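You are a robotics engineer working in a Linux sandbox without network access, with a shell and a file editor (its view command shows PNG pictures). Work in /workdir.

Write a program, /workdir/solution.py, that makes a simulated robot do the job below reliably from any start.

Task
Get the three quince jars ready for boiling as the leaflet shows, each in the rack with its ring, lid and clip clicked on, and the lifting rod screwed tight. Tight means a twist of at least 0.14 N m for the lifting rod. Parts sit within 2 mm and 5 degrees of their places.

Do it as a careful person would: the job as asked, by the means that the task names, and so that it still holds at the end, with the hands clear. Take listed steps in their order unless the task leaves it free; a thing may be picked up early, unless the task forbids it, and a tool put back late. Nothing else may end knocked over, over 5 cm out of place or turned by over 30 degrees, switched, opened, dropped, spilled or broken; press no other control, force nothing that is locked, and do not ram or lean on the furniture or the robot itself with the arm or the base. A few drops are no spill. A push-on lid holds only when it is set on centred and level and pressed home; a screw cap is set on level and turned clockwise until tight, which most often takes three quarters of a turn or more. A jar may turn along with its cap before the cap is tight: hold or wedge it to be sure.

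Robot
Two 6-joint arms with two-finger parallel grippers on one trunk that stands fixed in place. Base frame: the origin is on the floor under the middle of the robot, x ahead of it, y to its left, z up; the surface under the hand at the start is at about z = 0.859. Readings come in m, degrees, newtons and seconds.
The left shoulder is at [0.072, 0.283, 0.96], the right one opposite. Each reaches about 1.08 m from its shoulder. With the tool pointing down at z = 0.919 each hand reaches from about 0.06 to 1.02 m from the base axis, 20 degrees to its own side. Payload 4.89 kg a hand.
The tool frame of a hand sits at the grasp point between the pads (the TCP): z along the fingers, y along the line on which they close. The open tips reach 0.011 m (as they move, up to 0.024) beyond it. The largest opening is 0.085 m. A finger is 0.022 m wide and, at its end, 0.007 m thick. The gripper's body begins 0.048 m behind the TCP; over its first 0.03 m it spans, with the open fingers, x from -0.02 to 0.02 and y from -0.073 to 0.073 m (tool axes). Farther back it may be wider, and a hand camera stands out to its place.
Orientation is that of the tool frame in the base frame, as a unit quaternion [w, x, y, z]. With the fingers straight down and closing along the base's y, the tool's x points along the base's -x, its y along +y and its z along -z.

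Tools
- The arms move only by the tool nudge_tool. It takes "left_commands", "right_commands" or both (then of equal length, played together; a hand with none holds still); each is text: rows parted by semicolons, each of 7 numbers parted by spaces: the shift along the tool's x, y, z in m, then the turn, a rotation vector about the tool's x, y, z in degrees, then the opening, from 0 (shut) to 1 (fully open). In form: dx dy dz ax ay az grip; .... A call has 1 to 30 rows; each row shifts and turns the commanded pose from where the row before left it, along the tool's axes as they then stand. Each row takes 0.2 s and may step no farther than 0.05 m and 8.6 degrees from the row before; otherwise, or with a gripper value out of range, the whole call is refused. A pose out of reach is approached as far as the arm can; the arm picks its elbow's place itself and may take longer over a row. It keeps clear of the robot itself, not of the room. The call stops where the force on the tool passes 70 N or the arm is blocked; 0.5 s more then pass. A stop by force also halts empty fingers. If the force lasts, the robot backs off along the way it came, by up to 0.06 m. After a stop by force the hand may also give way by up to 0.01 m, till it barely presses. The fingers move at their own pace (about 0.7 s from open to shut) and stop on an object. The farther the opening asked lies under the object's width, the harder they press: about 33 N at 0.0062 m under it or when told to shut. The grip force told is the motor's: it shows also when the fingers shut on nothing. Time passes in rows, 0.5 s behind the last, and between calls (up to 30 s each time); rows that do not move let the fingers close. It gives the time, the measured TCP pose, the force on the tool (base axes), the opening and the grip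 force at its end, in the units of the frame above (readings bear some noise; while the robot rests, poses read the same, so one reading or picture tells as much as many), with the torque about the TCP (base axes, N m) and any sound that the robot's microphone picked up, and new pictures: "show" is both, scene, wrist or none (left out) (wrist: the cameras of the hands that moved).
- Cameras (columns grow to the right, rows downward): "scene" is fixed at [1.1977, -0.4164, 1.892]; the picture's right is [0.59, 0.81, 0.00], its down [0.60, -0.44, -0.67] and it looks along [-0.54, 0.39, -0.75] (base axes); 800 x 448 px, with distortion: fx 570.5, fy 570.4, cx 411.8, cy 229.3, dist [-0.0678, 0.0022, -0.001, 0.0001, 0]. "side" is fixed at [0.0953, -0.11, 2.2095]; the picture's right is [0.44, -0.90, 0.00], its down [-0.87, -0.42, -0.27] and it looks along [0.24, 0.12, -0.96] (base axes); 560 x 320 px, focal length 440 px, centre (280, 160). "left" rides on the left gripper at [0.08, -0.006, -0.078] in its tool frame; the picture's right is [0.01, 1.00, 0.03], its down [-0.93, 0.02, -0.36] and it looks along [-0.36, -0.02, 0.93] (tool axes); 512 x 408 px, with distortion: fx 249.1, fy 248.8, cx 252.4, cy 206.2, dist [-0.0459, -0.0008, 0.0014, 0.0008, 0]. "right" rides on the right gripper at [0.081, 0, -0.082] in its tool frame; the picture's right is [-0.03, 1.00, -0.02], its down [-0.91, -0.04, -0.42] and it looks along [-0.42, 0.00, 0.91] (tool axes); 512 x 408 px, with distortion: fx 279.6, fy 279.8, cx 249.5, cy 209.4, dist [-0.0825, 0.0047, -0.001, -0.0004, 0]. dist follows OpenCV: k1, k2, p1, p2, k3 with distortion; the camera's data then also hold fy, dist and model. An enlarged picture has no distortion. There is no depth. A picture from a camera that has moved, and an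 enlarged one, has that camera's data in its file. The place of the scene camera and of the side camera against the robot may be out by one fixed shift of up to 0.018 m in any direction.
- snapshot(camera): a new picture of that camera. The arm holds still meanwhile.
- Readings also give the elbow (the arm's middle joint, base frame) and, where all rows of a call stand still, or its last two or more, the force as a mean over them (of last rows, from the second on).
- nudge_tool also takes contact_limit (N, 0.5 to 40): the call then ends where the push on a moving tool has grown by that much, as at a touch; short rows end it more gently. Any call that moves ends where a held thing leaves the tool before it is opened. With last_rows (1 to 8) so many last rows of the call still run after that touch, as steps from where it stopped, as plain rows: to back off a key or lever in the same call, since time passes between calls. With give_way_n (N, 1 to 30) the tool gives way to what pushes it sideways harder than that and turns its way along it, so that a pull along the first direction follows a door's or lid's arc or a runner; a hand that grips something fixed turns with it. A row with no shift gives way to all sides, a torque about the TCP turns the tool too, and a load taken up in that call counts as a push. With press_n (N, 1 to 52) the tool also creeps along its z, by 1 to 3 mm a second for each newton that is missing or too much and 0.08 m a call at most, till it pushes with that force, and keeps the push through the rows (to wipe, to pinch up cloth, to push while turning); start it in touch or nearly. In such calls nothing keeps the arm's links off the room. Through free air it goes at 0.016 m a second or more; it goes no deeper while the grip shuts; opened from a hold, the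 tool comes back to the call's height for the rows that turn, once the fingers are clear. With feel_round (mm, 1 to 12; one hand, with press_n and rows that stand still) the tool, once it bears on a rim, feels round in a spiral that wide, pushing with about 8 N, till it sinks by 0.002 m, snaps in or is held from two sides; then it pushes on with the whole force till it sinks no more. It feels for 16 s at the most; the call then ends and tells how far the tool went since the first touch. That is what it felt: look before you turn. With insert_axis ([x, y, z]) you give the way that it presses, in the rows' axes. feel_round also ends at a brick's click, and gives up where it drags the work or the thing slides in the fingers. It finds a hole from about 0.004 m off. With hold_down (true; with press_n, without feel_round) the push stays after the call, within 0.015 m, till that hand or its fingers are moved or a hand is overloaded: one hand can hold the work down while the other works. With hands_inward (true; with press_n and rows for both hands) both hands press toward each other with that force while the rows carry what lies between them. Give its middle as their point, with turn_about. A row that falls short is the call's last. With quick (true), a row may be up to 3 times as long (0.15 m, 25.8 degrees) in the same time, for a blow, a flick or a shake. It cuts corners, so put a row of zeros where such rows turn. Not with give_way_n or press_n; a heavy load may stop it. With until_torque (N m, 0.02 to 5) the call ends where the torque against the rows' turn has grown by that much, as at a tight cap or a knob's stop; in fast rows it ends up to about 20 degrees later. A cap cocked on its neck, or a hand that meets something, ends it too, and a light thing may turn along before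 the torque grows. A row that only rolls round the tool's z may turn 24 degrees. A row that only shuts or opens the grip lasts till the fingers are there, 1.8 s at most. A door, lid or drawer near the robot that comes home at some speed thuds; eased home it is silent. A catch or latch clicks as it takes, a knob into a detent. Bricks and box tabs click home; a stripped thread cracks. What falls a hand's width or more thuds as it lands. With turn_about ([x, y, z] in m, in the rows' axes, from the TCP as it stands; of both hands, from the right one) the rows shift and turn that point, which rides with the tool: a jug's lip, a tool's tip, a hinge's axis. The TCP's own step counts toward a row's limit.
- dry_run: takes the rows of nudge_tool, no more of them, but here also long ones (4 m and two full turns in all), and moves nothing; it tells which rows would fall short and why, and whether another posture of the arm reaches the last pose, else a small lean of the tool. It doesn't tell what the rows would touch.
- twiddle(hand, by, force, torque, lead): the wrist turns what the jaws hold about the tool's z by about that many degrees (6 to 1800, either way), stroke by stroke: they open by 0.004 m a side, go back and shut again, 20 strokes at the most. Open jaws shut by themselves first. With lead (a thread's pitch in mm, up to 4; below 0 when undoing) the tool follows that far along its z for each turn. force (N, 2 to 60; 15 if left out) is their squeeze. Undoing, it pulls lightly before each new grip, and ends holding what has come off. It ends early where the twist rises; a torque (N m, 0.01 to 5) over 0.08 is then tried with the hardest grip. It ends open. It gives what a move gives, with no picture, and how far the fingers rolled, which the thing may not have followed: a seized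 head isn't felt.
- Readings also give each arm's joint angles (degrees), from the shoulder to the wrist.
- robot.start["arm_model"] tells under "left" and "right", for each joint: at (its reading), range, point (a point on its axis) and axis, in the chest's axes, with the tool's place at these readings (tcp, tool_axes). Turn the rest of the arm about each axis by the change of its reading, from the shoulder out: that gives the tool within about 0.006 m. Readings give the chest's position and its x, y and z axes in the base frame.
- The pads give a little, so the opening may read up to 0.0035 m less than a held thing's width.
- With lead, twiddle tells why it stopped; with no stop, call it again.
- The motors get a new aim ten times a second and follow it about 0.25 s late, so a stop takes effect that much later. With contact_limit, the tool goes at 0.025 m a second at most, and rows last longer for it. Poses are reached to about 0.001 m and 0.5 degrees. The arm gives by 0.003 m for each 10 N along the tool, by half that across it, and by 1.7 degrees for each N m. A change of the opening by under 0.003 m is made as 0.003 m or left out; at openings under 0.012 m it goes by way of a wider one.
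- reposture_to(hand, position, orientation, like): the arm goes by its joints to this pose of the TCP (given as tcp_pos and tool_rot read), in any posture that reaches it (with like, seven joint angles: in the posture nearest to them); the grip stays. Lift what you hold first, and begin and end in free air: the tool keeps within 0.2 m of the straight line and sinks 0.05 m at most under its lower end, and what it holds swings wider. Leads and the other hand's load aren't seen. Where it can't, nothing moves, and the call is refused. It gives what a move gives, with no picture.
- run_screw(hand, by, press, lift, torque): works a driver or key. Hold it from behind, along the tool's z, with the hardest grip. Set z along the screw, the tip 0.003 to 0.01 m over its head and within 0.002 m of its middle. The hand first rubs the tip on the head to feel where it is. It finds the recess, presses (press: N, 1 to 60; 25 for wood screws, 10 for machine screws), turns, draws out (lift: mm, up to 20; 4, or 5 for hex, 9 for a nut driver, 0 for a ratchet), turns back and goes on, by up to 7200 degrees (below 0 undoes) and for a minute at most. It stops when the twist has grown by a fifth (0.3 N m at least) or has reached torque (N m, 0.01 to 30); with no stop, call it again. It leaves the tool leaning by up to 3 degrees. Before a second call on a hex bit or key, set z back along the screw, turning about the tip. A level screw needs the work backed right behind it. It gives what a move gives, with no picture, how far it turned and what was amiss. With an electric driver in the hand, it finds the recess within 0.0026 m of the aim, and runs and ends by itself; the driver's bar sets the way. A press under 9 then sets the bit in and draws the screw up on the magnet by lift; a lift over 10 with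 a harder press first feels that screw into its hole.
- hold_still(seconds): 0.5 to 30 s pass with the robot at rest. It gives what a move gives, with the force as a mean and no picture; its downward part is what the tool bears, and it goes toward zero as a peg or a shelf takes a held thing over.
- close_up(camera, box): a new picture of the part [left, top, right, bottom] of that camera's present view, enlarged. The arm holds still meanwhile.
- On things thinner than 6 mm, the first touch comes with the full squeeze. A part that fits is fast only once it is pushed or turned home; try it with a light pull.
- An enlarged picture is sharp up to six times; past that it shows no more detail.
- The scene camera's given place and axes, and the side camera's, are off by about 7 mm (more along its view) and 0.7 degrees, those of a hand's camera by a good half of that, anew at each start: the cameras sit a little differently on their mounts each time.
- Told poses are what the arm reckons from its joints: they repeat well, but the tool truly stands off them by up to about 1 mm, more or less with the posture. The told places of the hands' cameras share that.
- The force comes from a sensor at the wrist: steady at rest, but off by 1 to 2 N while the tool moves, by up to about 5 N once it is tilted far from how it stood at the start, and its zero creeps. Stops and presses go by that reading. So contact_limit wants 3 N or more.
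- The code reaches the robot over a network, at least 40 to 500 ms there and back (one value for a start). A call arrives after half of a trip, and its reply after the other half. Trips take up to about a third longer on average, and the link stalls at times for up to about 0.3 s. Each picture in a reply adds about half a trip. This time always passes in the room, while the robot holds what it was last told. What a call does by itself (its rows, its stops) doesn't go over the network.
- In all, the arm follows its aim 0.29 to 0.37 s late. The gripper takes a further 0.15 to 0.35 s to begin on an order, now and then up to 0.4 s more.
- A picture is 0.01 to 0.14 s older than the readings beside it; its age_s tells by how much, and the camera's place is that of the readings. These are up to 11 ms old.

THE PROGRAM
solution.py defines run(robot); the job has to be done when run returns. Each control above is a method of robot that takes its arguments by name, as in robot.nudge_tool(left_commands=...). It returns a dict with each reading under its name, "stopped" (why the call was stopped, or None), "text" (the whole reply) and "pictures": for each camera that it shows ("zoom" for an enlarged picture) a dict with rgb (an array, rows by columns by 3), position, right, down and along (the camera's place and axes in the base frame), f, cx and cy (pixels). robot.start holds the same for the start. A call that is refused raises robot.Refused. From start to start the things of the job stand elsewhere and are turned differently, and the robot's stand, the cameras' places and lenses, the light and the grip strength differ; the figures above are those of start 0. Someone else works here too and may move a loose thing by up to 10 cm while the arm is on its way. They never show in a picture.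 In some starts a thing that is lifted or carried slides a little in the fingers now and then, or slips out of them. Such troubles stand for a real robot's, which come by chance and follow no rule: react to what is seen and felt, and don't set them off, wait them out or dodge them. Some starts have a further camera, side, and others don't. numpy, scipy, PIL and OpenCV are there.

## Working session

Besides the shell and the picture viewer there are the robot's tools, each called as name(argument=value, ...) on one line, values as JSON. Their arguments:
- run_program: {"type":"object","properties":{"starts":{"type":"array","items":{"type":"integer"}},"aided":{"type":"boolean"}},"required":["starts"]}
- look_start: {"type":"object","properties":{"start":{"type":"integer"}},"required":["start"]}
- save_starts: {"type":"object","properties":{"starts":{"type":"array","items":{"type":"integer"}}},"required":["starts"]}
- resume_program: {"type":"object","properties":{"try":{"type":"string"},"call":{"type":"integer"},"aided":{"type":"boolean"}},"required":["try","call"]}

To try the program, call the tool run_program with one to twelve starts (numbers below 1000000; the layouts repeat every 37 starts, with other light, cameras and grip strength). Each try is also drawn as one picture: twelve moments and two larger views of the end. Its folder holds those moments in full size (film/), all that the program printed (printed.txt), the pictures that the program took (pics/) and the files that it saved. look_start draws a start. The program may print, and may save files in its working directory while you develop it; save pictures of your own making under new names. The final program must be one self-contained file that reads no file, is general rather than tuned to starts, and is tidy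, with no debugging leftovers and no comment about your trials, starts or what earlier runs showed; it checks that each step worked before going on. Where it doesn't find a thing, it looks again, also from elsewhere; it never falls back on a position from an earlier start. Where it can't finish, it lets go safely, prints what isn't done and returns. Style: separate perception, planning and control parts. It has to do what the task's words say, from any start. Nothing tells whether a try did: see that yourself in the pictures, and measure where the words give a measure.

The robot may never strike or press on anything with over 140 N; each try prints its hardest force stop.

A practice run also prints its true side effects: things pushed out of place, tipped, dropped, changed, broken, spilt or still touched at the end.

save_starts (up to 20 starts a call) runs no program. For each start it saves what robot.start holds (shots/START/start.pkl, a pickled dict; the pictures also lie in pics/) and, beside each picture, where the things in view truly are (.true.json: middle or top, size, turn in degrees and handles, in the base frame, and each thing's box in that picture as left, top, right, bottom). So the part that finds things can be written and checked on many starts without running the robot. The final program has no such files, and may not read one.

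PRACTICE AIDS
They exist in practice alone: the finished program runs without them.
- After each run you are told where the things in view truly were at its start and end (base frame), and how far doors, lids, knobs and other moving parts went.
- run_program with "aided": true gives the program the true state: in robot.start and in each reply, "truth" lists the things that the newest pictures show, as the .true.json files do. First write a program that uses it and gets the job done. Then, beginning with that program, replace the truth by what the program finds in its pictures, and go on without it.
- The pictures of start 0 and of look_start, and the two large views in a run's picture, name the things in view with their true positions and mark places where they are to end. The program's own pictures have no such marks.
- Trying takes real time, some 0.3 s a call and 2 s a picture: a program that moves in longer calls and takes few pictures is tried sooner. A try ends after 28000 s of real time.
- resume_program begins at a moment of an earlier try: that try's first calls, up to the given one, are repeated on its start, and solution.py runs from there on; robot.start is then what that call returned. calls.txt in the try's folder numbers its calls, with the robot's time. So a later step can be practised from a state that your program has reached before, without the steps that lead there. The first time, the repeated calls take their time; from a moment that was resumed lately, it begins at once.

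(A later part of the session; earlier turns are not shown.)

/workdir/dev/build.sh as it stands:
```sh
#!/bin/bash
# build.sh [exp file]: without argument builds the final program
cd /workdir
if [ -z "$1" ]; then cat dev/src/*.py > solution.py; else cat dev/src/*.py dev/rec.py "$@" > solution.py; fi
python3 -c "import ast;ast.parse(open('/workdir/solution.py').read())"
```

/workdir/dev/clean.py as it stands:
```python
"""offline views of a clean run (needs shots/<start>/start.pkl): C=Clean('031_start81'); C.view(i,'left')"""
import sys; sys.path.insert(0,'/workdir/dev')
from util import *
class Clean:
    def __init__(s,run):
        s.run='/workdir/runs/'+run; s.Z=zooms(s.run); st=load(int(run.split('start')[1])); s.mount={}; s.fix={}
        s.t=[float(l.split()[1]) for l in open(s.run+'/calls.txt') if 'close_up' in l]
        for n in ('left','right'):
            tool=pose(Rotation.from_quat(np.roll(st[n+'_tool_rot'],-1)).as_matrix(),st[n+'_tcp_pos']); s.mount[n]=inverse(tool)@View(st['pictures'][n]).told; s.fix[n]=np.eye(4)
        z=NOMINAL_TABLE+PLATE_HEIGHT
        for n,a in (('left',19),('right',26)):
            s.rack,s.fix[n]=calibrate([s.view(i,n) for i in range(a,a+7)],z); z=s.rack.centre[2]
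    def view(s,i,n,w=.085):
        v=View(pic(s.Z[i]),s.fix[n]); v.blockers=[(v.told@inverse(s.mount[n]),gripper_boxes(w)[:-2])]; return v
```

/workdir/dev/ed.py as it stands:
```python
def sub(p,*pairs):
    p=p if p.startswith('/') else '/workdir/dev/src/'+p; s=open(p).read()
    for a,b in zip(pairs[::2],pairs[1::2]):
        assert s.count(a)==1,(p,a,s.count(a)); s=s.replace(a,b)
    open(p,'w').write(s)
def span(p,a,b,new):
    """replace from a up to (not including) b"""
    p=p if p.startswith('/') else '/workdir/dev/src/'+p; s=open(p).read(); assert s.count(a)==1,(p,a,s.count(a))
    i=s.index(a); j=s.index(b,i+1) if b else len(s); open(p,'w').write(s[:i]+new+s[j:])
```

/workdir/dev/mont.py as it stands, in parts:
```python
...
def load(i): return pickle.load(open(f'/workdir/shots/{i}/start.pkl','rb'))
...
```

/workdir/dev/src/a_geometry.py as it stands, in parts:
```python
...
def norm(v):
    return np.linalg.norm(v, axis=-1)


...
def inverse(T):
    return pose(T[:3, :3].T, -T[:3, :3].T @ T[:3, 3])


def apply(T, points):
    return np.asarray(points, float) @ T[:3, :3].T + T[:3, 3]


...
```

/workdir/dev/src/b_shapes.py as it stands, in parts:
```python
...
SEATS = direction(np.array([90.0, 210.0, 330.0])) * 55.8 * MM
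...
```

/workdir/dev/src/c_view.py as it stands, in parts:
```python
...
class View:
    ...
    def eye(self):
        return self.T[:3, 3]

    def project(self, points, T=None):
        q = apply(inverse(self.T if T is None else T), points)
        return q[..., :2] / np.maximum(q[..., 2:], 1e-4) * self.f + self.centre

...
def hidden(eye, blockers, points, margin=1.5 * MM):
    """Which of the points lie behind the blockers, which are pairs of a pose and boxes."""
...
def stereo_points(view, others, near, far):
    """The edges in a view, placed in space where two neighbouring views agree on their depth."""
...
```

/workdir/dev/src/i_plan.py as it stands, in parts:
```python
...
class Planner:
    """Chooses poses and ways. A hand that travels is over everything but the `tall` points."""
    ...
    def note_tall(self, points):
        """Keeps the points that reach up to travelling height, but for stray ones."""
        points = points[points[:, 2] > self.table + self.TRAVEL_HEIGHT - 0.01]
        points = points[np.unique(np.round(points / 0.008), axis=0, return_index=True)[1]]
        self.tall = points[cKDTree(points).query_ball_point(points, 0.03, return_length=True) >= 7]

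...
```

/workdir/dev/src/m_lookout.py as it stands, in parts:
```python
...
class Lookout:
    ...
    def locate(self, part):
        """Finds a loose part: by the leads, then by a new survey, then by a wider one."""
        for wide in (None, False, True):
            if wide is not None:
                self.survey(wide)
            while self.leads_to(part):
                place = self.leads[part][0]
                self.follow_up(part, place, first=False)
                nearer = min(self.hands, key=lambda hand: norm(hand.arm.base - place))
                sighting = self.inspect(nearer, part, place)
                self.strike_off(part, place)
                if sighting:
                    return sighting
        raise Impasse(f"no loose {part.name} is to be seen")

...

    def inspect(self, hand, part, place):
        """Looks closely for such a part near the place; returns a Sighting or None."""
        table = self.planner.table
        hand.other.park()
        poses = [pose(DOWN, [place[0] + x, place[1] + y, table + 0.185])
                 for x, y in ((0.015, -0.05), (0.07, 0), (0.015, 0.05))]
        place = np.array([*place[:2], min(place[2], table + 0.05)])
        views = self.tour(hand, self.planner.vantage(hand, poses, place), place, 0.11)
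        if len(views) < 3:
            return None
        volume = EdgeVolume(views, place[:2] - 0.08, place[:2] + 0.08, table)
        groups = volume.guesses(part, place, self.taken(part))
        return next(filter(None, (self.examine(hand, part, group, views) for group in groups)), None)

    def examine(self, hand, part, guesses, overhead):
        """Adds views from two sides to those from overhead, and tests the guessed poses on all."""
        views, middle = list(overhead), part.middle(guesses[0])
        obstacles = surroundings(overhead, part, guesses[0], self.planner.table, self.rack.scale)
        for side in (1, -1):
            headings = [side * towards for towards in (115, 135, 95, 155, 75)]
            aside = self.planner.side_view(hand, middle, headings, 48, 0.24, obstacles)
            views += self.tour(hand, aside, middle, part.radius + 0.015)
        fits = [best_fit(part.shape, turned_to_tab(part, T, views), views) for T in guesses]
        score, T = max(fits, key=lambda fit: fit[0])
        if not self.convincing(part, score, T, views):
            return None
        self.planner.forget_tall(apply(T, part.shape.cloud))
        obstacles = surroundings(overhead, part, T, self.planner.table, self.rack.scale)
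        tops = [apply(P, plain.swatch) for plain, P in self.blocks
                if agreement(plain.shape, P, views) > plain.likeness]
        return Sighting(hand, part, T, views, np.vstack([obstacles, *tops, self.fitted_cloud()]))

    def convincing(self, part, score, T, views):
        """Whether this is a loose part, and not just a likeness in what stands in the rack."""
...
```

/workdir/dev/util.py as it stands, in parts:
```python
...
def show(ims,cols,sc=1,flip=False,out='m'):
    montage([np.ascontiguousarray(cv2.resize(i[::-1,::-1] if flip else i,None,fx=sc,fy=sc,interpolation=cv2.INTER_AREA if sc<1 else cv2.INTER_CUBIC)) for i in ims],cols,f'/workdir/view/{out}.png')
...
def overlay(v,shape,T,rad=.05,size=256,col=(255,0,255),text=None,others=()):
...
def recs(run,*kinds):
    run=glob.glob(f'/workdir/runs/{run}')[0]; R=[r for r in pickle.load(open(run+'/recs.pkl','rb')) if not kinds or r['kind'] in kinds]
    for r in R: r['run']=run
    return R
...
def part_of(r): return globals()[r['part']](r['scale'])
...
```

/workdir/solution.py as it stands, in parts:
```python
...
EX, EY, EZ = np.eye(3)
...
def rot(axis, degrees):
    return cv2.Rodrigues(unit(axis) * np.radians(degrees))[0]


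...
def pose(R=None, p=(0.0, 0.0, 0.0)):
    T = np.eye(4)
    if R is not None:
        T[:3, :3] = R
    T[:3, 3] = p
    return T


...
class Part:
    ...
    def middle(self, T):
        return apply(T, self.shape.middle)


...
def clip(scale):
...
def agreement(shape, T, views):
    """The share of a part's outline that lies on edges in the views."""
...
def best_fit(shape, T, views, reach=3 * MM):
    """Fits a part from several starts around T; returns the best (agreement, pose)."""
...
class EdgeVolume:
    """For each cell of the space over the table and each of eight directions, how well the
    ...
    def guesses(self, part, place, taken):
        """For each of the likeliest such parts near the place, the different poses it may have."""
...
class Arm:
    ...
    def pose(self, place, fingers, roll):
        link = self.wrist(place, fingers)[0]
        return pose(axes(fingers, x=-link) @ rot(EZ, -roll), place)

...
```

```bash
cd /workdir && dev/build.sh && cat > dev/t_135.py <<'E'
import sys; sys.path.insert(0,'/workdir/dev')
from clean import *
C=Clean('054_start135'); part=clip(C.rack.scale); table=C.rack.table
J=np.array([.704,.152,.881])
V=[C.view(i,'left') for i in range(421,426)]
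cands=[best_fit(part.shape,pose(R,J-R@part.shape.middle),V) for R in(rot(EZ,-95)@rot(EX,90),rot(EZ,85)@rot(EX,90))]
for s,T in cands: print('true %.2f'%s,part.middle(T),T[:3,2],[round(agreement(part.shape,T,[v]),2) for v in V])
s0,T0=max(cands,key=lambda f:f[0])
vol=EdgeVolume(V[:3],J[:2]-.08,J[:2]+.08,table)
G=vol.guesses(part,J,[]); best=[]
for g in G:
    print('group')
    fits=[best_fit(part.shape,T,V) for T in g]; best.append(max(fits,key=lambda f:f[0])[1])
    for s,T in fits: print('  %.2f'%s,part.middle(T),T[:3,2])
show([overlay(v,part.shape,T0,.06,256) for v in V]+[overlay(v,part.shape,T0,.06,256,col=None) for v in V],5)
E
python3 dev/t_135.py
```

```text
true 0.52 [0.704 0.152 0.881] [-0.996  0.093  0.013] [np.float64(0.41), np.float64(0.55), np.float64(0.51), np.float64(0.46), np.float64(0.49)]
true 0.20 [0.711 0.152 0.881] [ 0.994 -0.1   -0.041] [np.float64(0.1), np.float64(0.24), np.float64(0.23), np.float64(0.17), np.float64(0.18)]
group
  0.51 [0.704 0.153 0.881] [-0.996  0.091  0.009]
  0.52 [0.704 0.152 0.881] [-0.996  0.093  0.013]
  0.52 [0.704 0.152 0.881] [-0.996  0.092  0.011]
  0.51 [0.704 0.152 0.881] [-0.996  0.091  0.002]
  0.44 [0.705 0.153 0.882] [-0.994  0.078 -0.08 ]
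  0.25 [0.711 0.143 0.887] [-0.299 -0.954  0.022]
  0.25 [0.71  0.144 0.891] [-0.312 -0.94   0.139]
  0.22 [0.702 0.142 0.888] [-0.471 -0.278 -0.837]
group
  0.23 [0.724 0.121 0.893] [-0.339  0.348  0.874]
group
  0.30 [0.653 0.104 0.88 ] [ 0.41 -0.06 -0.91]
  0.35 [0.646 0.105 0.882] [-0.781  0.017 -0.625]
  0.29 [0.669 0.103 0.88 ] [ 0.462 -0.063 -0.885]
  0.31 [0.646 0.105 0.88 ] [ 0.41  -0.061 -0.91 ]
  0.31 [0.658 0.104 0.883] [-0.738  0.017 -0.675]
  0.27 [0.67  0.103 0.872] [-0.019 -0.04  -0.999]
  0.37 [0.629 0.106 0.88 ] [-0.53  -0.    -0.848]
  0.32 [0.628 0.106 0.883] [-0.102 -0.038 -0.994]
```

View /workdir/view/m.png

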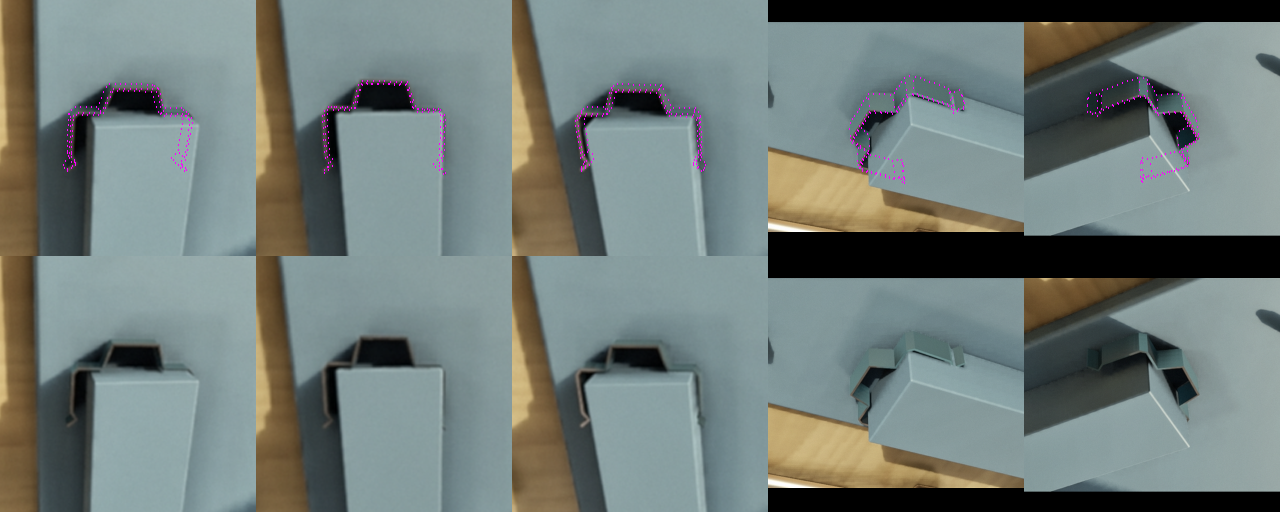

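```bash
cd /workdir && cat > dev/t_fs.py <<'E'
from util import *
D={}
for f in sorted(glob.glob('/workdir/runs/*/recs.pkl')):
    run=f.split('/')[-2]
    if run<'026': continue
    for r in recs(run,'inspect'):
        t=r['true']; part=D.setdefault(('p',r['part'],round(r['scale'],2)),None) or part_of(r); D[('p',r['part'],round(r['scale'],2))]=part
        m=part.middle(r['T']); err=norm(np.array(t['centre'])-m) if t else 9
        low=apply(r['T'],part.shape.cloud)[:,2].min()-r['table']
        D.setdefault(r['part'],[]).append((r['score'],err,run,r['n'],low))
for p in('jar','ring','lid','clip','rod'):
    E=D[p]; print(p,len(E))
    print('  true lowest',np.round(sorted(e[0] for e in E if e[1]<.004)[:8],2))
    print('  false highest',[(round(float(e[0]),2),int(e[1]*1e3),int(e[4]*1e3)) for e in sorted((e for e in E if e[1]>=.004),reverse=True)[:14]])
E
cd dev && python3 t_fs.py; cat src/i_plan.py | sed -n 95,150p
```

```text
jar 159
  true lowest [0.55 0.55 0.56 0.58 0.58 0.59 0.61 0.65]
  false highest []
ring 182
  true lowest [0.72 0.72 0.75 0.75 0.76 0.76 0.76 0.77]
  false highest []
lid 181
  true lowest [0.49 0.52 0.53 0.54 0.55 0.56 0.57 0.58]
  false highest [(0.64, 92, 60), (0.62, 95, 60), (0.62, 96, 60), (0.62, 93, 57), (0.61, 94, 61), (0.61, 96, 61), (0.6, 89, 57), (0.6, 95, 62), (0.58, 92, 59), (0.57, 4, 59), (0.44, 8, 78), (0.33, 65, 0), (0.31, 574, 1), (0.31, 499, 10)]
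clip 223
  true lowest [0.55 0.59 0.62 0.64 0.64 0.64 0.64 0.64]
  false highest [(0.35, 331, -26), (0.34, 242, -8), (0.33, 294, -8), (0.33, 87, 63), (0.32, 86, 69), (0.32, 88, 66), (0.31, 66, -5), (0.3, 36, 83), (0.3, 60, 83), (0.3, 46, 57), (0.3, 23, 43), (0.3, 61, 42), (0.29, 11, 75), (0.29, 31, 60)]
rod 54
  true lowest [0.47 0.53 0.53 0.54 0.54 0.54 0.55 0.55]
  false highest []
        the headings that has a clear line of sight, else from the first that is in reach."""
        lean = slant - angle_between(hand.mount[:3, 2], EZ)

        def blocked(towards):
            along = (obstacles - point) @ rot(EZ, towards) @ rot(EY, slant)
            return ((along[:, 2] > 0.02) & (norm(along[:, :2]) < 0.015)).sum() > 3

        headings = sorted(headings, key=blocked)
        for steeper, farther, towards in itertools.product((0, 15), (0, 0.04, 0.09), headings):
            R = rot(EZ, towards + 180) @ rot(EY, steeper - lean) @ DOWN
            T = hand.viewpoint(point, R, nearest + farther)
            T = self.raised(hand, T, -(T @ hand.mount)[:3, 2])
            if self.free(hand, T):
                return [T]
        return []

    def grip(self, hand, part, T, obstacles, misses, later_cost):
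        """The best way to pick the part up from there, as (grip, tool pose, opening).
        Each entry of `misses` lists the points at which the finger tips were in a try that failed.
        `later_cost` tells how awkward a grip will be for fitting the part."""
        options = []
        for grip in part.grips:
            goal = T @ grip.T
            lean = angle_between(goal[:3, 2], -EZ)
            if lean < (15 if part.thin and grip.placing else 5):
                goal = turned(goal, rot(np.cross(EZ, goal[:3, 2]), lean),
                              apply(goal, EZ * tip_reach(grip.width)))
            if lean < 52 and hand.arm.reaches(goal) and hand.arm.reaches(backed(goal, 0.11)):
                cost = grip.cost + lean / 30 + abs(hand.arm.roll(goal)) / 300
                options += [(cost + rank / 2, grip, goal, grip.width + 2 * gap)
                            for rank, gap in enumerate(grip.gaps)]
        least, best = crowding(-4 * MM) + 10 * len(misses), None
        for cost, grip, goal, opening in sorted(options, key=lambda option: option[0]):
            if cost >= least:
                break
            boxes = np.vstack([gripper_boxes(grip.width)[:2], gripper_boxes(opening)])
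            lifted = shifted(goal, EZ * 4 * MM)
            cost += crowding(min(clearance(lifted, boxes, obstacles, 0.02),
                                 clearance(goal, boxes, self.tall) - 0.012,
                                 apply(lifted, box_cloud(boxes))[:, 2].min() - self.table))
            cost += 10 * sum((distances(boxes, apply(inverse(goal), tips)) < MM).mean() for tips in misses)
            if cost < least:
                cost += later_cost(grip)
            if cost < least:
                least, best = cost, (grip, goal, opening)
        if best is None:
            raise Setback(f"there is no room to grip the {part.name}")
        return best

    @staticmethod
    def takeovers(load, placing):
        """The grips that are left free for the other hand, as (cost, grip, its pose in the
        holding hand's frame) and the best first."""
        fingers = box_cloud(np.vstack([gripper_boxes(load.width + gap) for gap in (0, 0.016)]))
        options = []
        for grip in load.part.grips:
```

```bash
cd /workdir && cat > dev/t_135b.py <<'E'
import sys; sys.path.insert(0,'/workdir/dev')
from clean import *
cv2.setNumThreads(1)
C=Clean('054_start135'); part=clip(C.rack.scale); table=C.rack.table
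P=[json.load(open(f[:-4]+'.json')) for f in C.Z]; E=np.array([p['position'] for p in P])
starts=[i for i in range(335,len(P)-4) if abs(E[i+1,0]-E[i,0]-.055)<.01 and abs(E[i+2,1]-E[i,1]-.1)<.01 and abs(E[i+1,1]-E[i,1]-.05)<.005]
taken=[np.array([.752,-.034,.94]),np.array([.692,-.103,.94])]
for i in starts[int(sys.argv[1])::2]:
    h='left' if E[i+1,1]>0 else 'right'
    O=[C.view(k,h) for k in range(i,i+3)]; place=(O[1].told@inverse(C.mount[h]))[:3,3]-[.07,0,.165]
    G=EdgeVolume(O,place[:2]-.08,place[:2]+.08,table).guesses(part,place,taken)
    end=min([k for k in starts if k>i]+[i+9,len(P)]); side=[C.view(k,h) for k in range(i+3,end) if P[k]['along'][2]>-.8]
    out=[]
    for g in G:
        m=part.middle(g[0]); V=O+[v for v in side if norm(v.project(m)-v.size/2)<70]
        s,T=max((best_fit(part.shape,T,V) for T in g),key=lambda f:f[0]); out.append('%.2f (%d) @%s'%(s,len(V),part.middle(T)))
    print(i,int(C.t[i]),place[:2],*out,flush=True)
E
(timeout 560 python3 dev/t_135b.py 0 > /tmp/a0 2>&1 & timeout 560 python3 dev/t_135b.py 1 > /tmp/a1 2>&1; wait); sort -n /tmp/a0 /tmp/a1
```

```text
340 1351 [0.62 0.17] 0.64 (5) @[0.62  0.17  0.881] 0.37 (3) @[0.597 0.144 0.884] 0.24 (4) @[0.629 0.142 0.87 ]
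346 1392 [0.643 0.143] 0.50 (5) @[0.705 0.153 0.881] 0.29 (5) @[0.631 0.108 0.879] 0.27 (5) @[0.666 0.106 0.88 ]
355 1444 [ 0.513 -0.284] 0.26 (7) @[ 0.514 -0.271  0.88 ] 0.36 (6) @[ 0.506 -0.307  0.898] 0.31 (6) @[ 0.511 -0.249  0.891]
364 1500 [ 0.51  -0.369] 0.38 (6) @[ 0.506 -0.374  0.88 ] 0.35 (6) @[ 0.511 -0.335  0.875] 0.42 (4) @[ 0.508 -0.305  0.895]
421 1657 [0.704 0.154] 0.52 (5) @[0.704 0.152 0.881] 0.27 (4) @[0.691 0.145 0.906] 0.28 (5) @[0.694 0.105 0.879]
430 1709 [ 0.511 -0.365] 0.33 (7) @[ 0.509 -0.361  0.878] 0.29 (6) @[ 0.503 -0.32   0.898] 0.32 (7) @[ 0.512 -0.311  0.884]
439 1766 [ 0.507 -0.269] 0.38 (5) @[ 0.509 -0.289  0.896] 0.39 (8) @[ 0.507 -0.301  0.883] 0.38 (7) @[ 0.506 -0.308  0.883]
448 1825 [ 0.511 -0.312] 0.32 (7) @[ 0.503 -0.321  0.894] 0.33 (8) @[ 0.507 -0.288  0.892] 0.42 (4) @[ 0.507 -0.345  0.882]
457 1886 [0.694 0.041] 0.41 (5) @[0.691 0.04  0.892] 0.35 (5) @[0.739 0.04  0.886] 0.25 (5) @[0.676 0.024 0.871]
576 2142 [0.705 0.154] 0.49 (5) @[0.704 0.152 0.881] 0.17 (5) @[0.771 0.131 0.976] 0.33 (3) @[0.691 0.15  0.905]
585 2192 [0.721 0.622] 0.28 (5) @[0.699 0.626 0.886] 0.33 (5) @[0.672 0.68  0.867] 0.42 (3) @[0.744 0.652 0.881]
594 2241 [ 0.512 -0.265] 0.38 (6) @[ 0.507 -0.275  0.886] 0.36 (5) @[ 0.509 -0.315  0.895] 0.27 (6) @[ 0.501 -0.286  0.897]
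603 2299 [ 0.717 -0.382] 0.28 (7) @[ 0.724 -0.371  0.894] 0.33 (6) @[ 0.734 -0.37   0.87 ] 0.23 (6) @[ 0.713 -0.403  0.871]
612 2348 [ 0.51  -0.358] 0.35 (7) @[ 0.506 -0.367  0.882] 0.32 (4) @[ 0.45  -0.293  0.947] 0.32 (5) @[ 0.503 -0.328  0.905]
```

```bash
cd /workdir && python3 - <<'E'
import sys; sys.path.insert(0,'dev')
from ed import *
sub('m_lookout.py','''        """Finds a loose part: by the leads, then by a new survey, then by a wider one."""
        for wide in (None, False, True):
''','''        """Finds a loose part: by the leads, then by a new survey, then by a wider one. These later
        rounds allow for some of the part being hidden."""
        for wide, showing in ((None, 1.0), (False, 0.88), (True, 0.84)):
''','sighting = self.inspect(nearer, part, place)','sighting = self.inspect(nearer, part, place, showing)',
'''    def inspect(self, hand, part, place):
        """Looks closely for such a part near the place; returns a Sighting or None."""''',
'''    def inspect(self, hand, part, place, showing=1.0):
        """Looks closely for such a part near the place, with at least this share of it `showing`;
        returns a Sighting or None."""''',
'''        return next(filter(None, (self.examine(hand, part, group, views) for group in groups)), None)
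''','''        sightings = (self.examine(hand, part, group, views, showing) for group in groups)
        return next(filter(None, sightings), None)
''','def examine(self, hand, part, guesses, overhead):','def examine(self, hand, part, guesses, overhead, showing):',
'self.convincing(part, score, T, views)','self.convincing(part, score / showing, T, views)')
E
cat dev/mkstate80.py dev/res.py; awk '$2>1365 && $2<1395' runs/054_start135/calls.txt | tr '\n' ';'
```

```text
import sys; sys.path.insert(0,'/workdir/dev')
from clean import *
C=Clean('031_start80'); P=Planner(); pts=[]; fix=dict(C.fix); C.fix={n:np.eye(4) for n in fix}
for k in range(6):
    V=[C.view(3*k+i,'left' if k<3 else 'right') for i in range(3)]; print([v.eye.round(2) for v in V]); pts.append(stereo_points(V[1],V[::2],.18,1.))
P.note_tall(np.vstack(pts)); print(len(P.tall)); r=C.rack; S=apply(r.T,SEATS*r.scale); print(S)
seats=[int(np.argmin(norm(S[:,:2]-p))) for p in ([.632,.09],[.546,.124],[.56,.033])]
st=dict(kind='state',n=326,table=r.table,rack=(r.T,r.scale,(0,1,2)),fitted=[('jar',k,pose(p=SEATS[k]*r.scale)) for k in range(3)],tall=P.tall,fix=[fix['left'],fix['right']],aims=[None,None],leads={'ring':[np.array([.632,.09,.95]),np.array([.655,-.17,.875]),np.array([.655,-.087,.875])]},todo=10,seats=seats)
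pickle.dump([st],open('/workdir/runs/031_start80/recs.pkl','wb')); json.dump([['031_start80',326,612.]],open('/workdir/dev/resume.json','w'))
import sys,re,json
# res.py run:call ...  -> dev/resume.json
out=[]
for a in sys.argv[1:]:
    run,call=a.split(':'); t=[float(m[2]) for l in open(f'/workdir/runs/{run}/log.txt') if (m:=re.match(r'#(\d+) \S+ t=([\d.]+)',l)) and int(m[1])<=int(call)][-1]; out.append([run,int(call),t])
json.dump(out,open('/workdir/dev/resume.json','w')); print(out)
827 1365.3 s nudge_tool;828 1365.4 s close_up;829 1372.3 s nudge_tool;830 1375.2 s nudge_tool;831 1375.2 s close_up;832 1377.1 s nudge_tool;833 1378.0 s nudge_tool;834 1379.0 s nudge_tool;835 1381.0 s nudge_tool;836 1381.8 s nudge_tool;837 1383.4 s nudge_tool;838 1385.7 s nudge_tool;839 1388.4 s nudge_tool;840 1392.1 s nudge_tool;841 1392.2 s close_up;842 1393.8 s nudge_tool;843 1393.8 s close_up;
```

```bash
cd /workdir && grep -n "showing" dev/src/m_lookout.py && cat > dev/mkstate135.py <<'E'
import sys; sys.path.insert(0,'/workdir/dev')
from clean import *
C=Clean('054_start135'); P=Planner(); pts=[]; fix=dict(C.fix); C.fix={n:np.eye(4) for n in fix}
for k in range(6):
    V=[C.view(3*k+i,'left' if k<3 else 'right') for i in range(3)]; pts.append(stereo_points(V[1],V[::2],.18,1.))
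P.note_tall(np.vstack(pts)); r=C.rack; S=apply(r.T,SEATS*r.scale); print(S)
seats=[int(np.argmin(norm(S[:,:2]-p))) for p in ([.752,-.034],[.692,-.103],[.662,-.017])]
fitted=[(kind.__name__,k,pose(p=SEATS[k]*r.scale+EZ*kind(r.scale).seat)) for kind in(jar,ring,lid,clip) for k in seats][:-1]
st=dict(kind='state',n=839,table=r.table,rack=(r.T,r.scale,(0,1,2)),fitted=fitted,tall=P.tall,fix=[fix['left'],fix['right']],aims=[None,None],leads={'clip':[np.array([.643,.143,.9])]},todo=2,seats=seats)
pickle.dump([st],open('/workdir/runs/054_start135/recs.pkl','wb')); json.dump([['054_start135',839,1388.4]],open('/workdir/dev/resume.json','w'))
E
python3 dev/mkstate135.py && dev/build.sh dev/dbg.py
```

```text
142:        for wide, showing in ((None, 1.0), (False, 0.88), (True, 0.84)):
149:                sighting = self.inspect(nearer, part, place, showing)
162:    def inspect(self, hand, part, place, showing=1.0):
163:        """Looks closely for such a part near the place, with at least this share of it `showing`;
175:        sightings = (self.examine(hand, part, group, views, showing) for group in groups)
178:    def examine(self, hand, part, guesses, overhead, showing):
188:        if not self.convincing(part, score / showing, T, views):
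[[ 0.693 -0.103  0.872]
 [ 0.752 -0.034  0.872]
 [ 0.663 -0.017  0.872]]
```

resume_program(try="054_start135", call=839, aided=true)

```text
start 135: the program ran to its end; ended at 1394 s after 5 calls; force stops 0; side effects: none; picture: runs/058_start135/film.png
truly, at the start (base frame, m): bottling rack middle [0.702, -0.051, 0.878], turned 169.0 degrees; bottling jar middle [0.537, 0.079, 0.889], turned 161.0 degrees; rubber ring middle [0.727, -0.203, 0.885], turned -178.0 degrees; glass lid middle [0.552, -0.229, 0.882], turned 144.0 degrees; bottling jar middle [0.785, 0.344, 0.909], turned 67.0 degrees; rubber ring middle [0.731, -0.291, 0.885], turned -1.0 degrees; glass lid middle [0.523, -0.339, 0.882], turned -9.0 degrees; bottling jar middle [0.702, 0.341, 0.909], turned 130.0 degrees; rubber ring middle [0.732, -0.377, 0.885], turned -26.0 degrees; glass lid middle [0.616, -0.36, 0.882], turned 42.0 degrees; spring clip middle [0.85, 0.202, 0.881], turned -151.0 degrees; spring clip middle [0.62, 0.17, 0.881], turned -95.0 degrees; spring clip middle [0.702, 0.256, 0.881], turned -169.0 degrees; lifting rod middle [0.711, 0.043, 0.876], turned 4.0 degrees; bottling rack right board middle [0.663, -0.287, 0.874], turned -91.0 degrees; hazelnut cup middle [0.831, -0.519, 0.901], turned -124.0 degrees
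truly, at the end (base frame, m): bottling rack middle [0.702, -0.051, 0.878], turned 169.0 degrees; bottling jar middle [0.662, -0.017, 0.905], turned -119.0 degrees; rubber ring middle [0.691, -0.109, 0.933], turned -101.0 degrees; glass lid middle [0.752, -0.034, 0.941], turned 163.0 degrees; bottling jar middle [0.752, -0.034, 0.905], turned 72.0 degrees; rubber ring middle [0.751, -0.04, 0.933], turned -101.0 degrees; glass lid middle [0.693, -0.103, 0.941], turned -4.0 degrees; bottling jar middle [0.692, -0.103, 0.905], turned 134.0 degrees; rubber ring middle [0.661, -0.023, 0.933], turned -102.0 degrees; glass lid middle [0.663, -0.016, 0.941], turned 68.0 degrees; spring clip middle [0.752, -0.034, 0.94], turned -11.0 degrees; spring clip middle [0.704, 0.152, 0.881], turned -95.0 degrees; spring clip middle [0.692, -0.103, 0.94], turned -11.0 degrees; lifting rod middle [0.711, 0.043, 0.876], turned 4.0 degrees; bottling rack right board middle [0.662, -0.288, 0.874], turned -91.0 degrees
CRASH ['  File "solution.py", line 2135, in <lambda>', '    new=lambda *a,**k:f(old,*a,**k)', 'TypeError: _() takes 5 positional arguments but 6 were given', '']
```

```bash
cd /workdir && cat dev/dbg.py && cat dev/build.sh && diff -r dev/src dev/old/src054; wc -l dev/src/*.py; ls runs | tail -8
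```

```text
NAMES={'jar':'bottling jar','lid':'glass lid','ring':'rubber ring','rod':'lifting rod','clip':'spring clip'}
RECS=[]
def slim(v): return {k:x for k,x in v.__dict__.items() if k not in('rgb','free','edges')}
def note(kind,views=(),**kw):
    RECS.append(dict(kind=kind,n=LOG.n,views=[slim(v) for v in views],scale=JOB.lookout.rack and JOB.lookout.rack.scale,table=JOB.planner.table,**kw))
    pickle.dump(RECS,open('recs.pkl','wb'))
def true_of(part,T):
    L=[t for tt in getattr(LOG,'truths',[])[::-1] for t in tt if t['name']==NAMES[part.name]]
    return min(L,key=lambda t:norm(np.array(t['centre'])-part.middle(T))) if L else None
def vs(part,T):
    t=true_of(part,T); s=f'at {np.round(part.middle(T),3).tolist()} tilt {angle_between(T[:3,2],EZ):.0f} yaw {heading(T[:3,0]):.0f}'
    return s+(f' ERR {np.round((part.middle(T)-t["centre"])/MM,1).tolist()} true tilt {t["tilt"]} yaw {t["yaw"]:.0f}' if t else '')
def hook(cls,name):
    def deco(f):
        old=cls[name] if isinstance(cls,dict) else getattr(cls,name)
        new=lambda *a,**k:f(old,*a,**k)
        cls.__setitem__(name,new) if isinstance(cls,dict) else setattr(cls,name,new)
    return deco
@hook(Hand,'look')
def _(old,s,*a):
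    v=old(s,*a); v.n=LOG.n; v.k=LOG.pics; LOG.pics+=1; return v
@hook(Setback,'__init__')
def _(old,s,*a): old(s,*a); dbg('!! SETBACK',*a)
@hook(Job,'__init__')
def _(old,s,r):
    global JOB; JOB=s; old(s,r)
@hook(Job,'install')
def _(old,s,part,seat):
    dbg('==',part.name,int(seat),f'call {LOG.n} cpu {time.process_time():.0f}'); L=s.lookout
    note('state',rack=(L.rack.T,L.rack.scale,L.rack.filled),fitted=[(p.name,k,T) for p,k,T in L.fitted],tall=s.planner.tall,fix=[h.fix for h in s.hands],aims=[(h.aim,h.opening) for h in s.hands],leads={p.name:list(v) for p,v in L.leads.items()},todo=len(s.to_do),seats=s.seats,blocks=[T for _,T in L.blocks],loaded=any(h.load for h in s.hands))
    return old(s,part,seat)
@hook(Lookout,'inspect')
def _(old,s,hand,part,place):
    dbg('== inspect',hand.name,part.name,place); r=old(s,hand,part,place)
    if r is None: dbg('== nothing there')
    else: dbg('-- block',[round(float(agreement(p.shape,T,r.views)),2) for p,T in s.blocks],[round(float(cKDTree(apply(T,p.swatch)).query(part.middle(r.T))[0]),3) for p,T in s.blocks]); note('sighting',r.views,part=part.name,T=r.T,obstacles=r.obstacles,true=true_of(part,r.T))
    return r
@hook(Lookout,'convincing')
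def _(old,s,part,score,T,views):
    dbg('== seen',part.name,f'score {score:.2f}',[round(float(agreement(part.shape,T,[v])),2) for v in views],f'col {colour_match(part,T,views):.2f}',vs(part,T)); note('inspect',views,part=part.name,T=T,score=score,true=true_of(part,T)); return old(s,part,score,T,views)
@hook(Lookout,'confirm')
def _(old,s,g):
    T=old(s,g); dbg('== confirm',np.round((g.part.middle(T)-g.part.middle(g.T))/MM,1)); return T
@hook(Planner,'grip')
def _(old,s,hand,part,T,obs,*a):
    g,goal,op=old(s,hand,part,T,obs,*a); dbg('== grip',f'cost {g.cost:.1f} placing {g.placing} w {g.width/MM:.0f} open {op/MM:.0f} lean {angle_between(goal[:3,2],-EZ):.0f} roll {hand.arm.roll(goal):.0f} room {clearance(shifted(goal,EZ*.004),gripper_boxes(op),obs)/MM:.1f}'); return g,goal,op
@hook(Planner,'handover')
def _(old,s,giver,*a):
    T,g=old(s,giver,*a); dbg('== handover',T[:3,3],T[:3,2],g.placing); return T,g
@hook(globals(),'fit_held')
def _(old,shape,T0,tool,views):
    score,T=old(shape,T0,tool,views); part=[h.load.part for h in JOB.hands if h.load][0]
    dbg('== held',f'score {score:.2f}',[round(float(agreement(shape,T,[v])),2) for v in views],'d',np.round((part.middle(T)-part.middle(T0))@tool[:3,:3]/MM,1),np.round(rotvec(T[:3,:3]@T0[:3,:3].T)@tool[:3,:3],1),vs(part,T)); note('held',views,part=part.name,T=T,T0=T0,tool=tool,score=score,true=true_of(part,T)); return score,T
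@hook(globals(),'spot_rack')
def _(old,view,z,filled=()):
    r=old(view,z,filled); note('spot',[view],z=z,filled=filled,T=r and r.T,known=JOB.lookout.rack and JOB.lookout.rack.T)
    if r is None: dbg('-- no rack in',view.n)
    return r
@hook(globals(),'refit_rack')
def _(old,view,guess,known):
    r=old(view,guess,known); dbg('-- rack',view.n,r and np.round((r.centre-known.centre)/MM,1)); return r
@hook(Job,'lower')
def _(old,*a,**k):
    r=old(*a,**k); dbg('== lowered, high by',round(r/MM,1)); return r
@hook(globals(),'seated')
def _(old,part,place,views,slew):
    t=true_of(part,place); score,T=best_fit(part.shape,place,views); r=old(part,place,views,slew)
    dbg('== SEATED',part.name,bool(r),f'free {score:.2f}',np.round((part.middle(T)-part.middle(place))/MM,1),f'{angle_between(T[:3,2],EZ):.0f}/{angle_between(T[:3,0],place[:3,0]):.0f}deg col {colour_match(part,T,views):.2f}','| place',vs(part,place)); note('seated',views,part=part.name,T=T,place=place,true=t)
    return r
@hook(Job,'plan_placing')
def _(old,s,hand,load,seat):
    c,t=old(s,hand,load,seat); s.holder and dbg('-- placing',hand.name,float(c),None if t is None else round(heading(t[:3,0]))); return c,t
@hook(Job,'relay')
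def _(old,s,*a): dbg('== relay'); return old(s,*a)
@hook(globals(),'run')
def _(old,robot):
    import traceback
    try: old(Rec(robot))
    except Exception: dbg(traceback.format_exc()); print('CRASH',[l for l in traceback.format_exc().split('\n') if '^^' not in l][-4:])
@hook(Job,'work')
def _(old,s):
    if LOG.start.get('t',0)<1: return old(s)
    run_,call=min(json.load(open('/workdir/dev/resume.json')),key=lambda e:abs(e[2]-LOG.start['t']))[:2]; R=[r for r in pickle.load(open(f'/workdir/runs/{run_}/recs.pkl','rb')) if r['kind']=='state' and r['n']==call][0]
    L=s.lookout; L.rack=Rack(*R['rack']); s.planner.table=R['table']; s.planner.tall=R['tall']; parts={k.__name__:k(L.rack.scale) for k in set(s.to_do)}
    L.fitted=[(parts[n],k,T) for n,k,T in R['fitted']]
    for h,f,ao in zip(s.hands,R['fix'],R['aims']): h.fix=f; h.aim,h.opening=ao or (h.aim,h.opening)
    tr=LOG.snapshot(camera='scene')['truth']
    for n,p in parts.items(): L.leads[p]=R['leads'].get(n) or [np.array(t['centre']) for t in tr if t['name']==NAMES[n] and norm((t['centre']-L.rack.centre)[:2])>.09]
    L.blocks=[(block(L.rack.scale),T) for T in R.get('blocks',[])]
    s.attempt(L.pin_down,parts['rod'])
    s.seats=R['seats']; seats=s.seats*4+[STUD]; del s.to_do[:-R['todo']]
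    while s.to_do:
        s.misfits=0; s.attempt(s.install,parts[s.to_do[0].__name__],seats[-len(s.to_do)]); del s.to_do[0]
#!/bin/bash
# build.sh [exp file]: without argument builds the final program
cd /workdir
if [ -z "$1" ]; then cat dev/src/*.py > solution.py; else cat dev/src/*.py dev/rec.py "$@" > solution.py; fi
python3 -c "import ast;ast.parse(open('/workdir/solution.py').read())"
diff -r dev/src/m_lookout.py dev/old/src054/m_lookout.py
140,142c140,141
<         """Finds a loose part: by the leads, then by a new survey, then by a wider one. These later
<         rounds allow for some of the part being hidden."""
<         for wide, showing in ((None, 1.0), (False, 0.88), (True, 0.84)):
---
>         """Finds a loose part: by the leads, then by a new survey, then by a wider one."""
>         for wide in (None, False, True):
149c148
<                 sighting = self.inspect(nearer, part, place, showing)
---
>                 sighting = self.inspect(nearer, part, place)
162,164c161,162
<     def inspect(self, hand, part, place, showing=1.0):
<         """Looks closely for such a part near the place, with at least this share of it `showing`;
<         returns a Sighting or None."""
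---
>     def inspect(self, hand, part, place):
>         """Looks closely for such a part near the place; returns a Sighting or None."""
175,176c173
<         sightings = (self.examine(hand, part, group, views, showing) for group in groups)
<         return next(filter(None, sightings), None)
---
>         return next(filter(None, (self.examine(hand, part, group, views) for group in groups)), None)
178c175
<     def examine(self, hand, part, guesses, overhead, showing):
---
>     def examine(self, hand, part, guesses, overhead):
188c185
<         if not self.convincing(part, score / showing, T, views):
---
>         if not self.convincing(part, score, T, views):
   117 dev/src/a_geometry.py
   284 dev/src/b_shapes.py
   132 dev/src/c_view.py
   154 dev/src/d_rack.py
   283 dev/src/e_fit.py
    61 dev/src/h_arm.py
   199 dev/src/i_plan.py
   220 dev/src/k_hand.py
   288 dev/src/m_lookout.py
   346 dev/src/n_job.py
  2084 total
054_start141
054_start142
054_start143
054_start144
054_start162
056_start127
057_start127
058_start135
```

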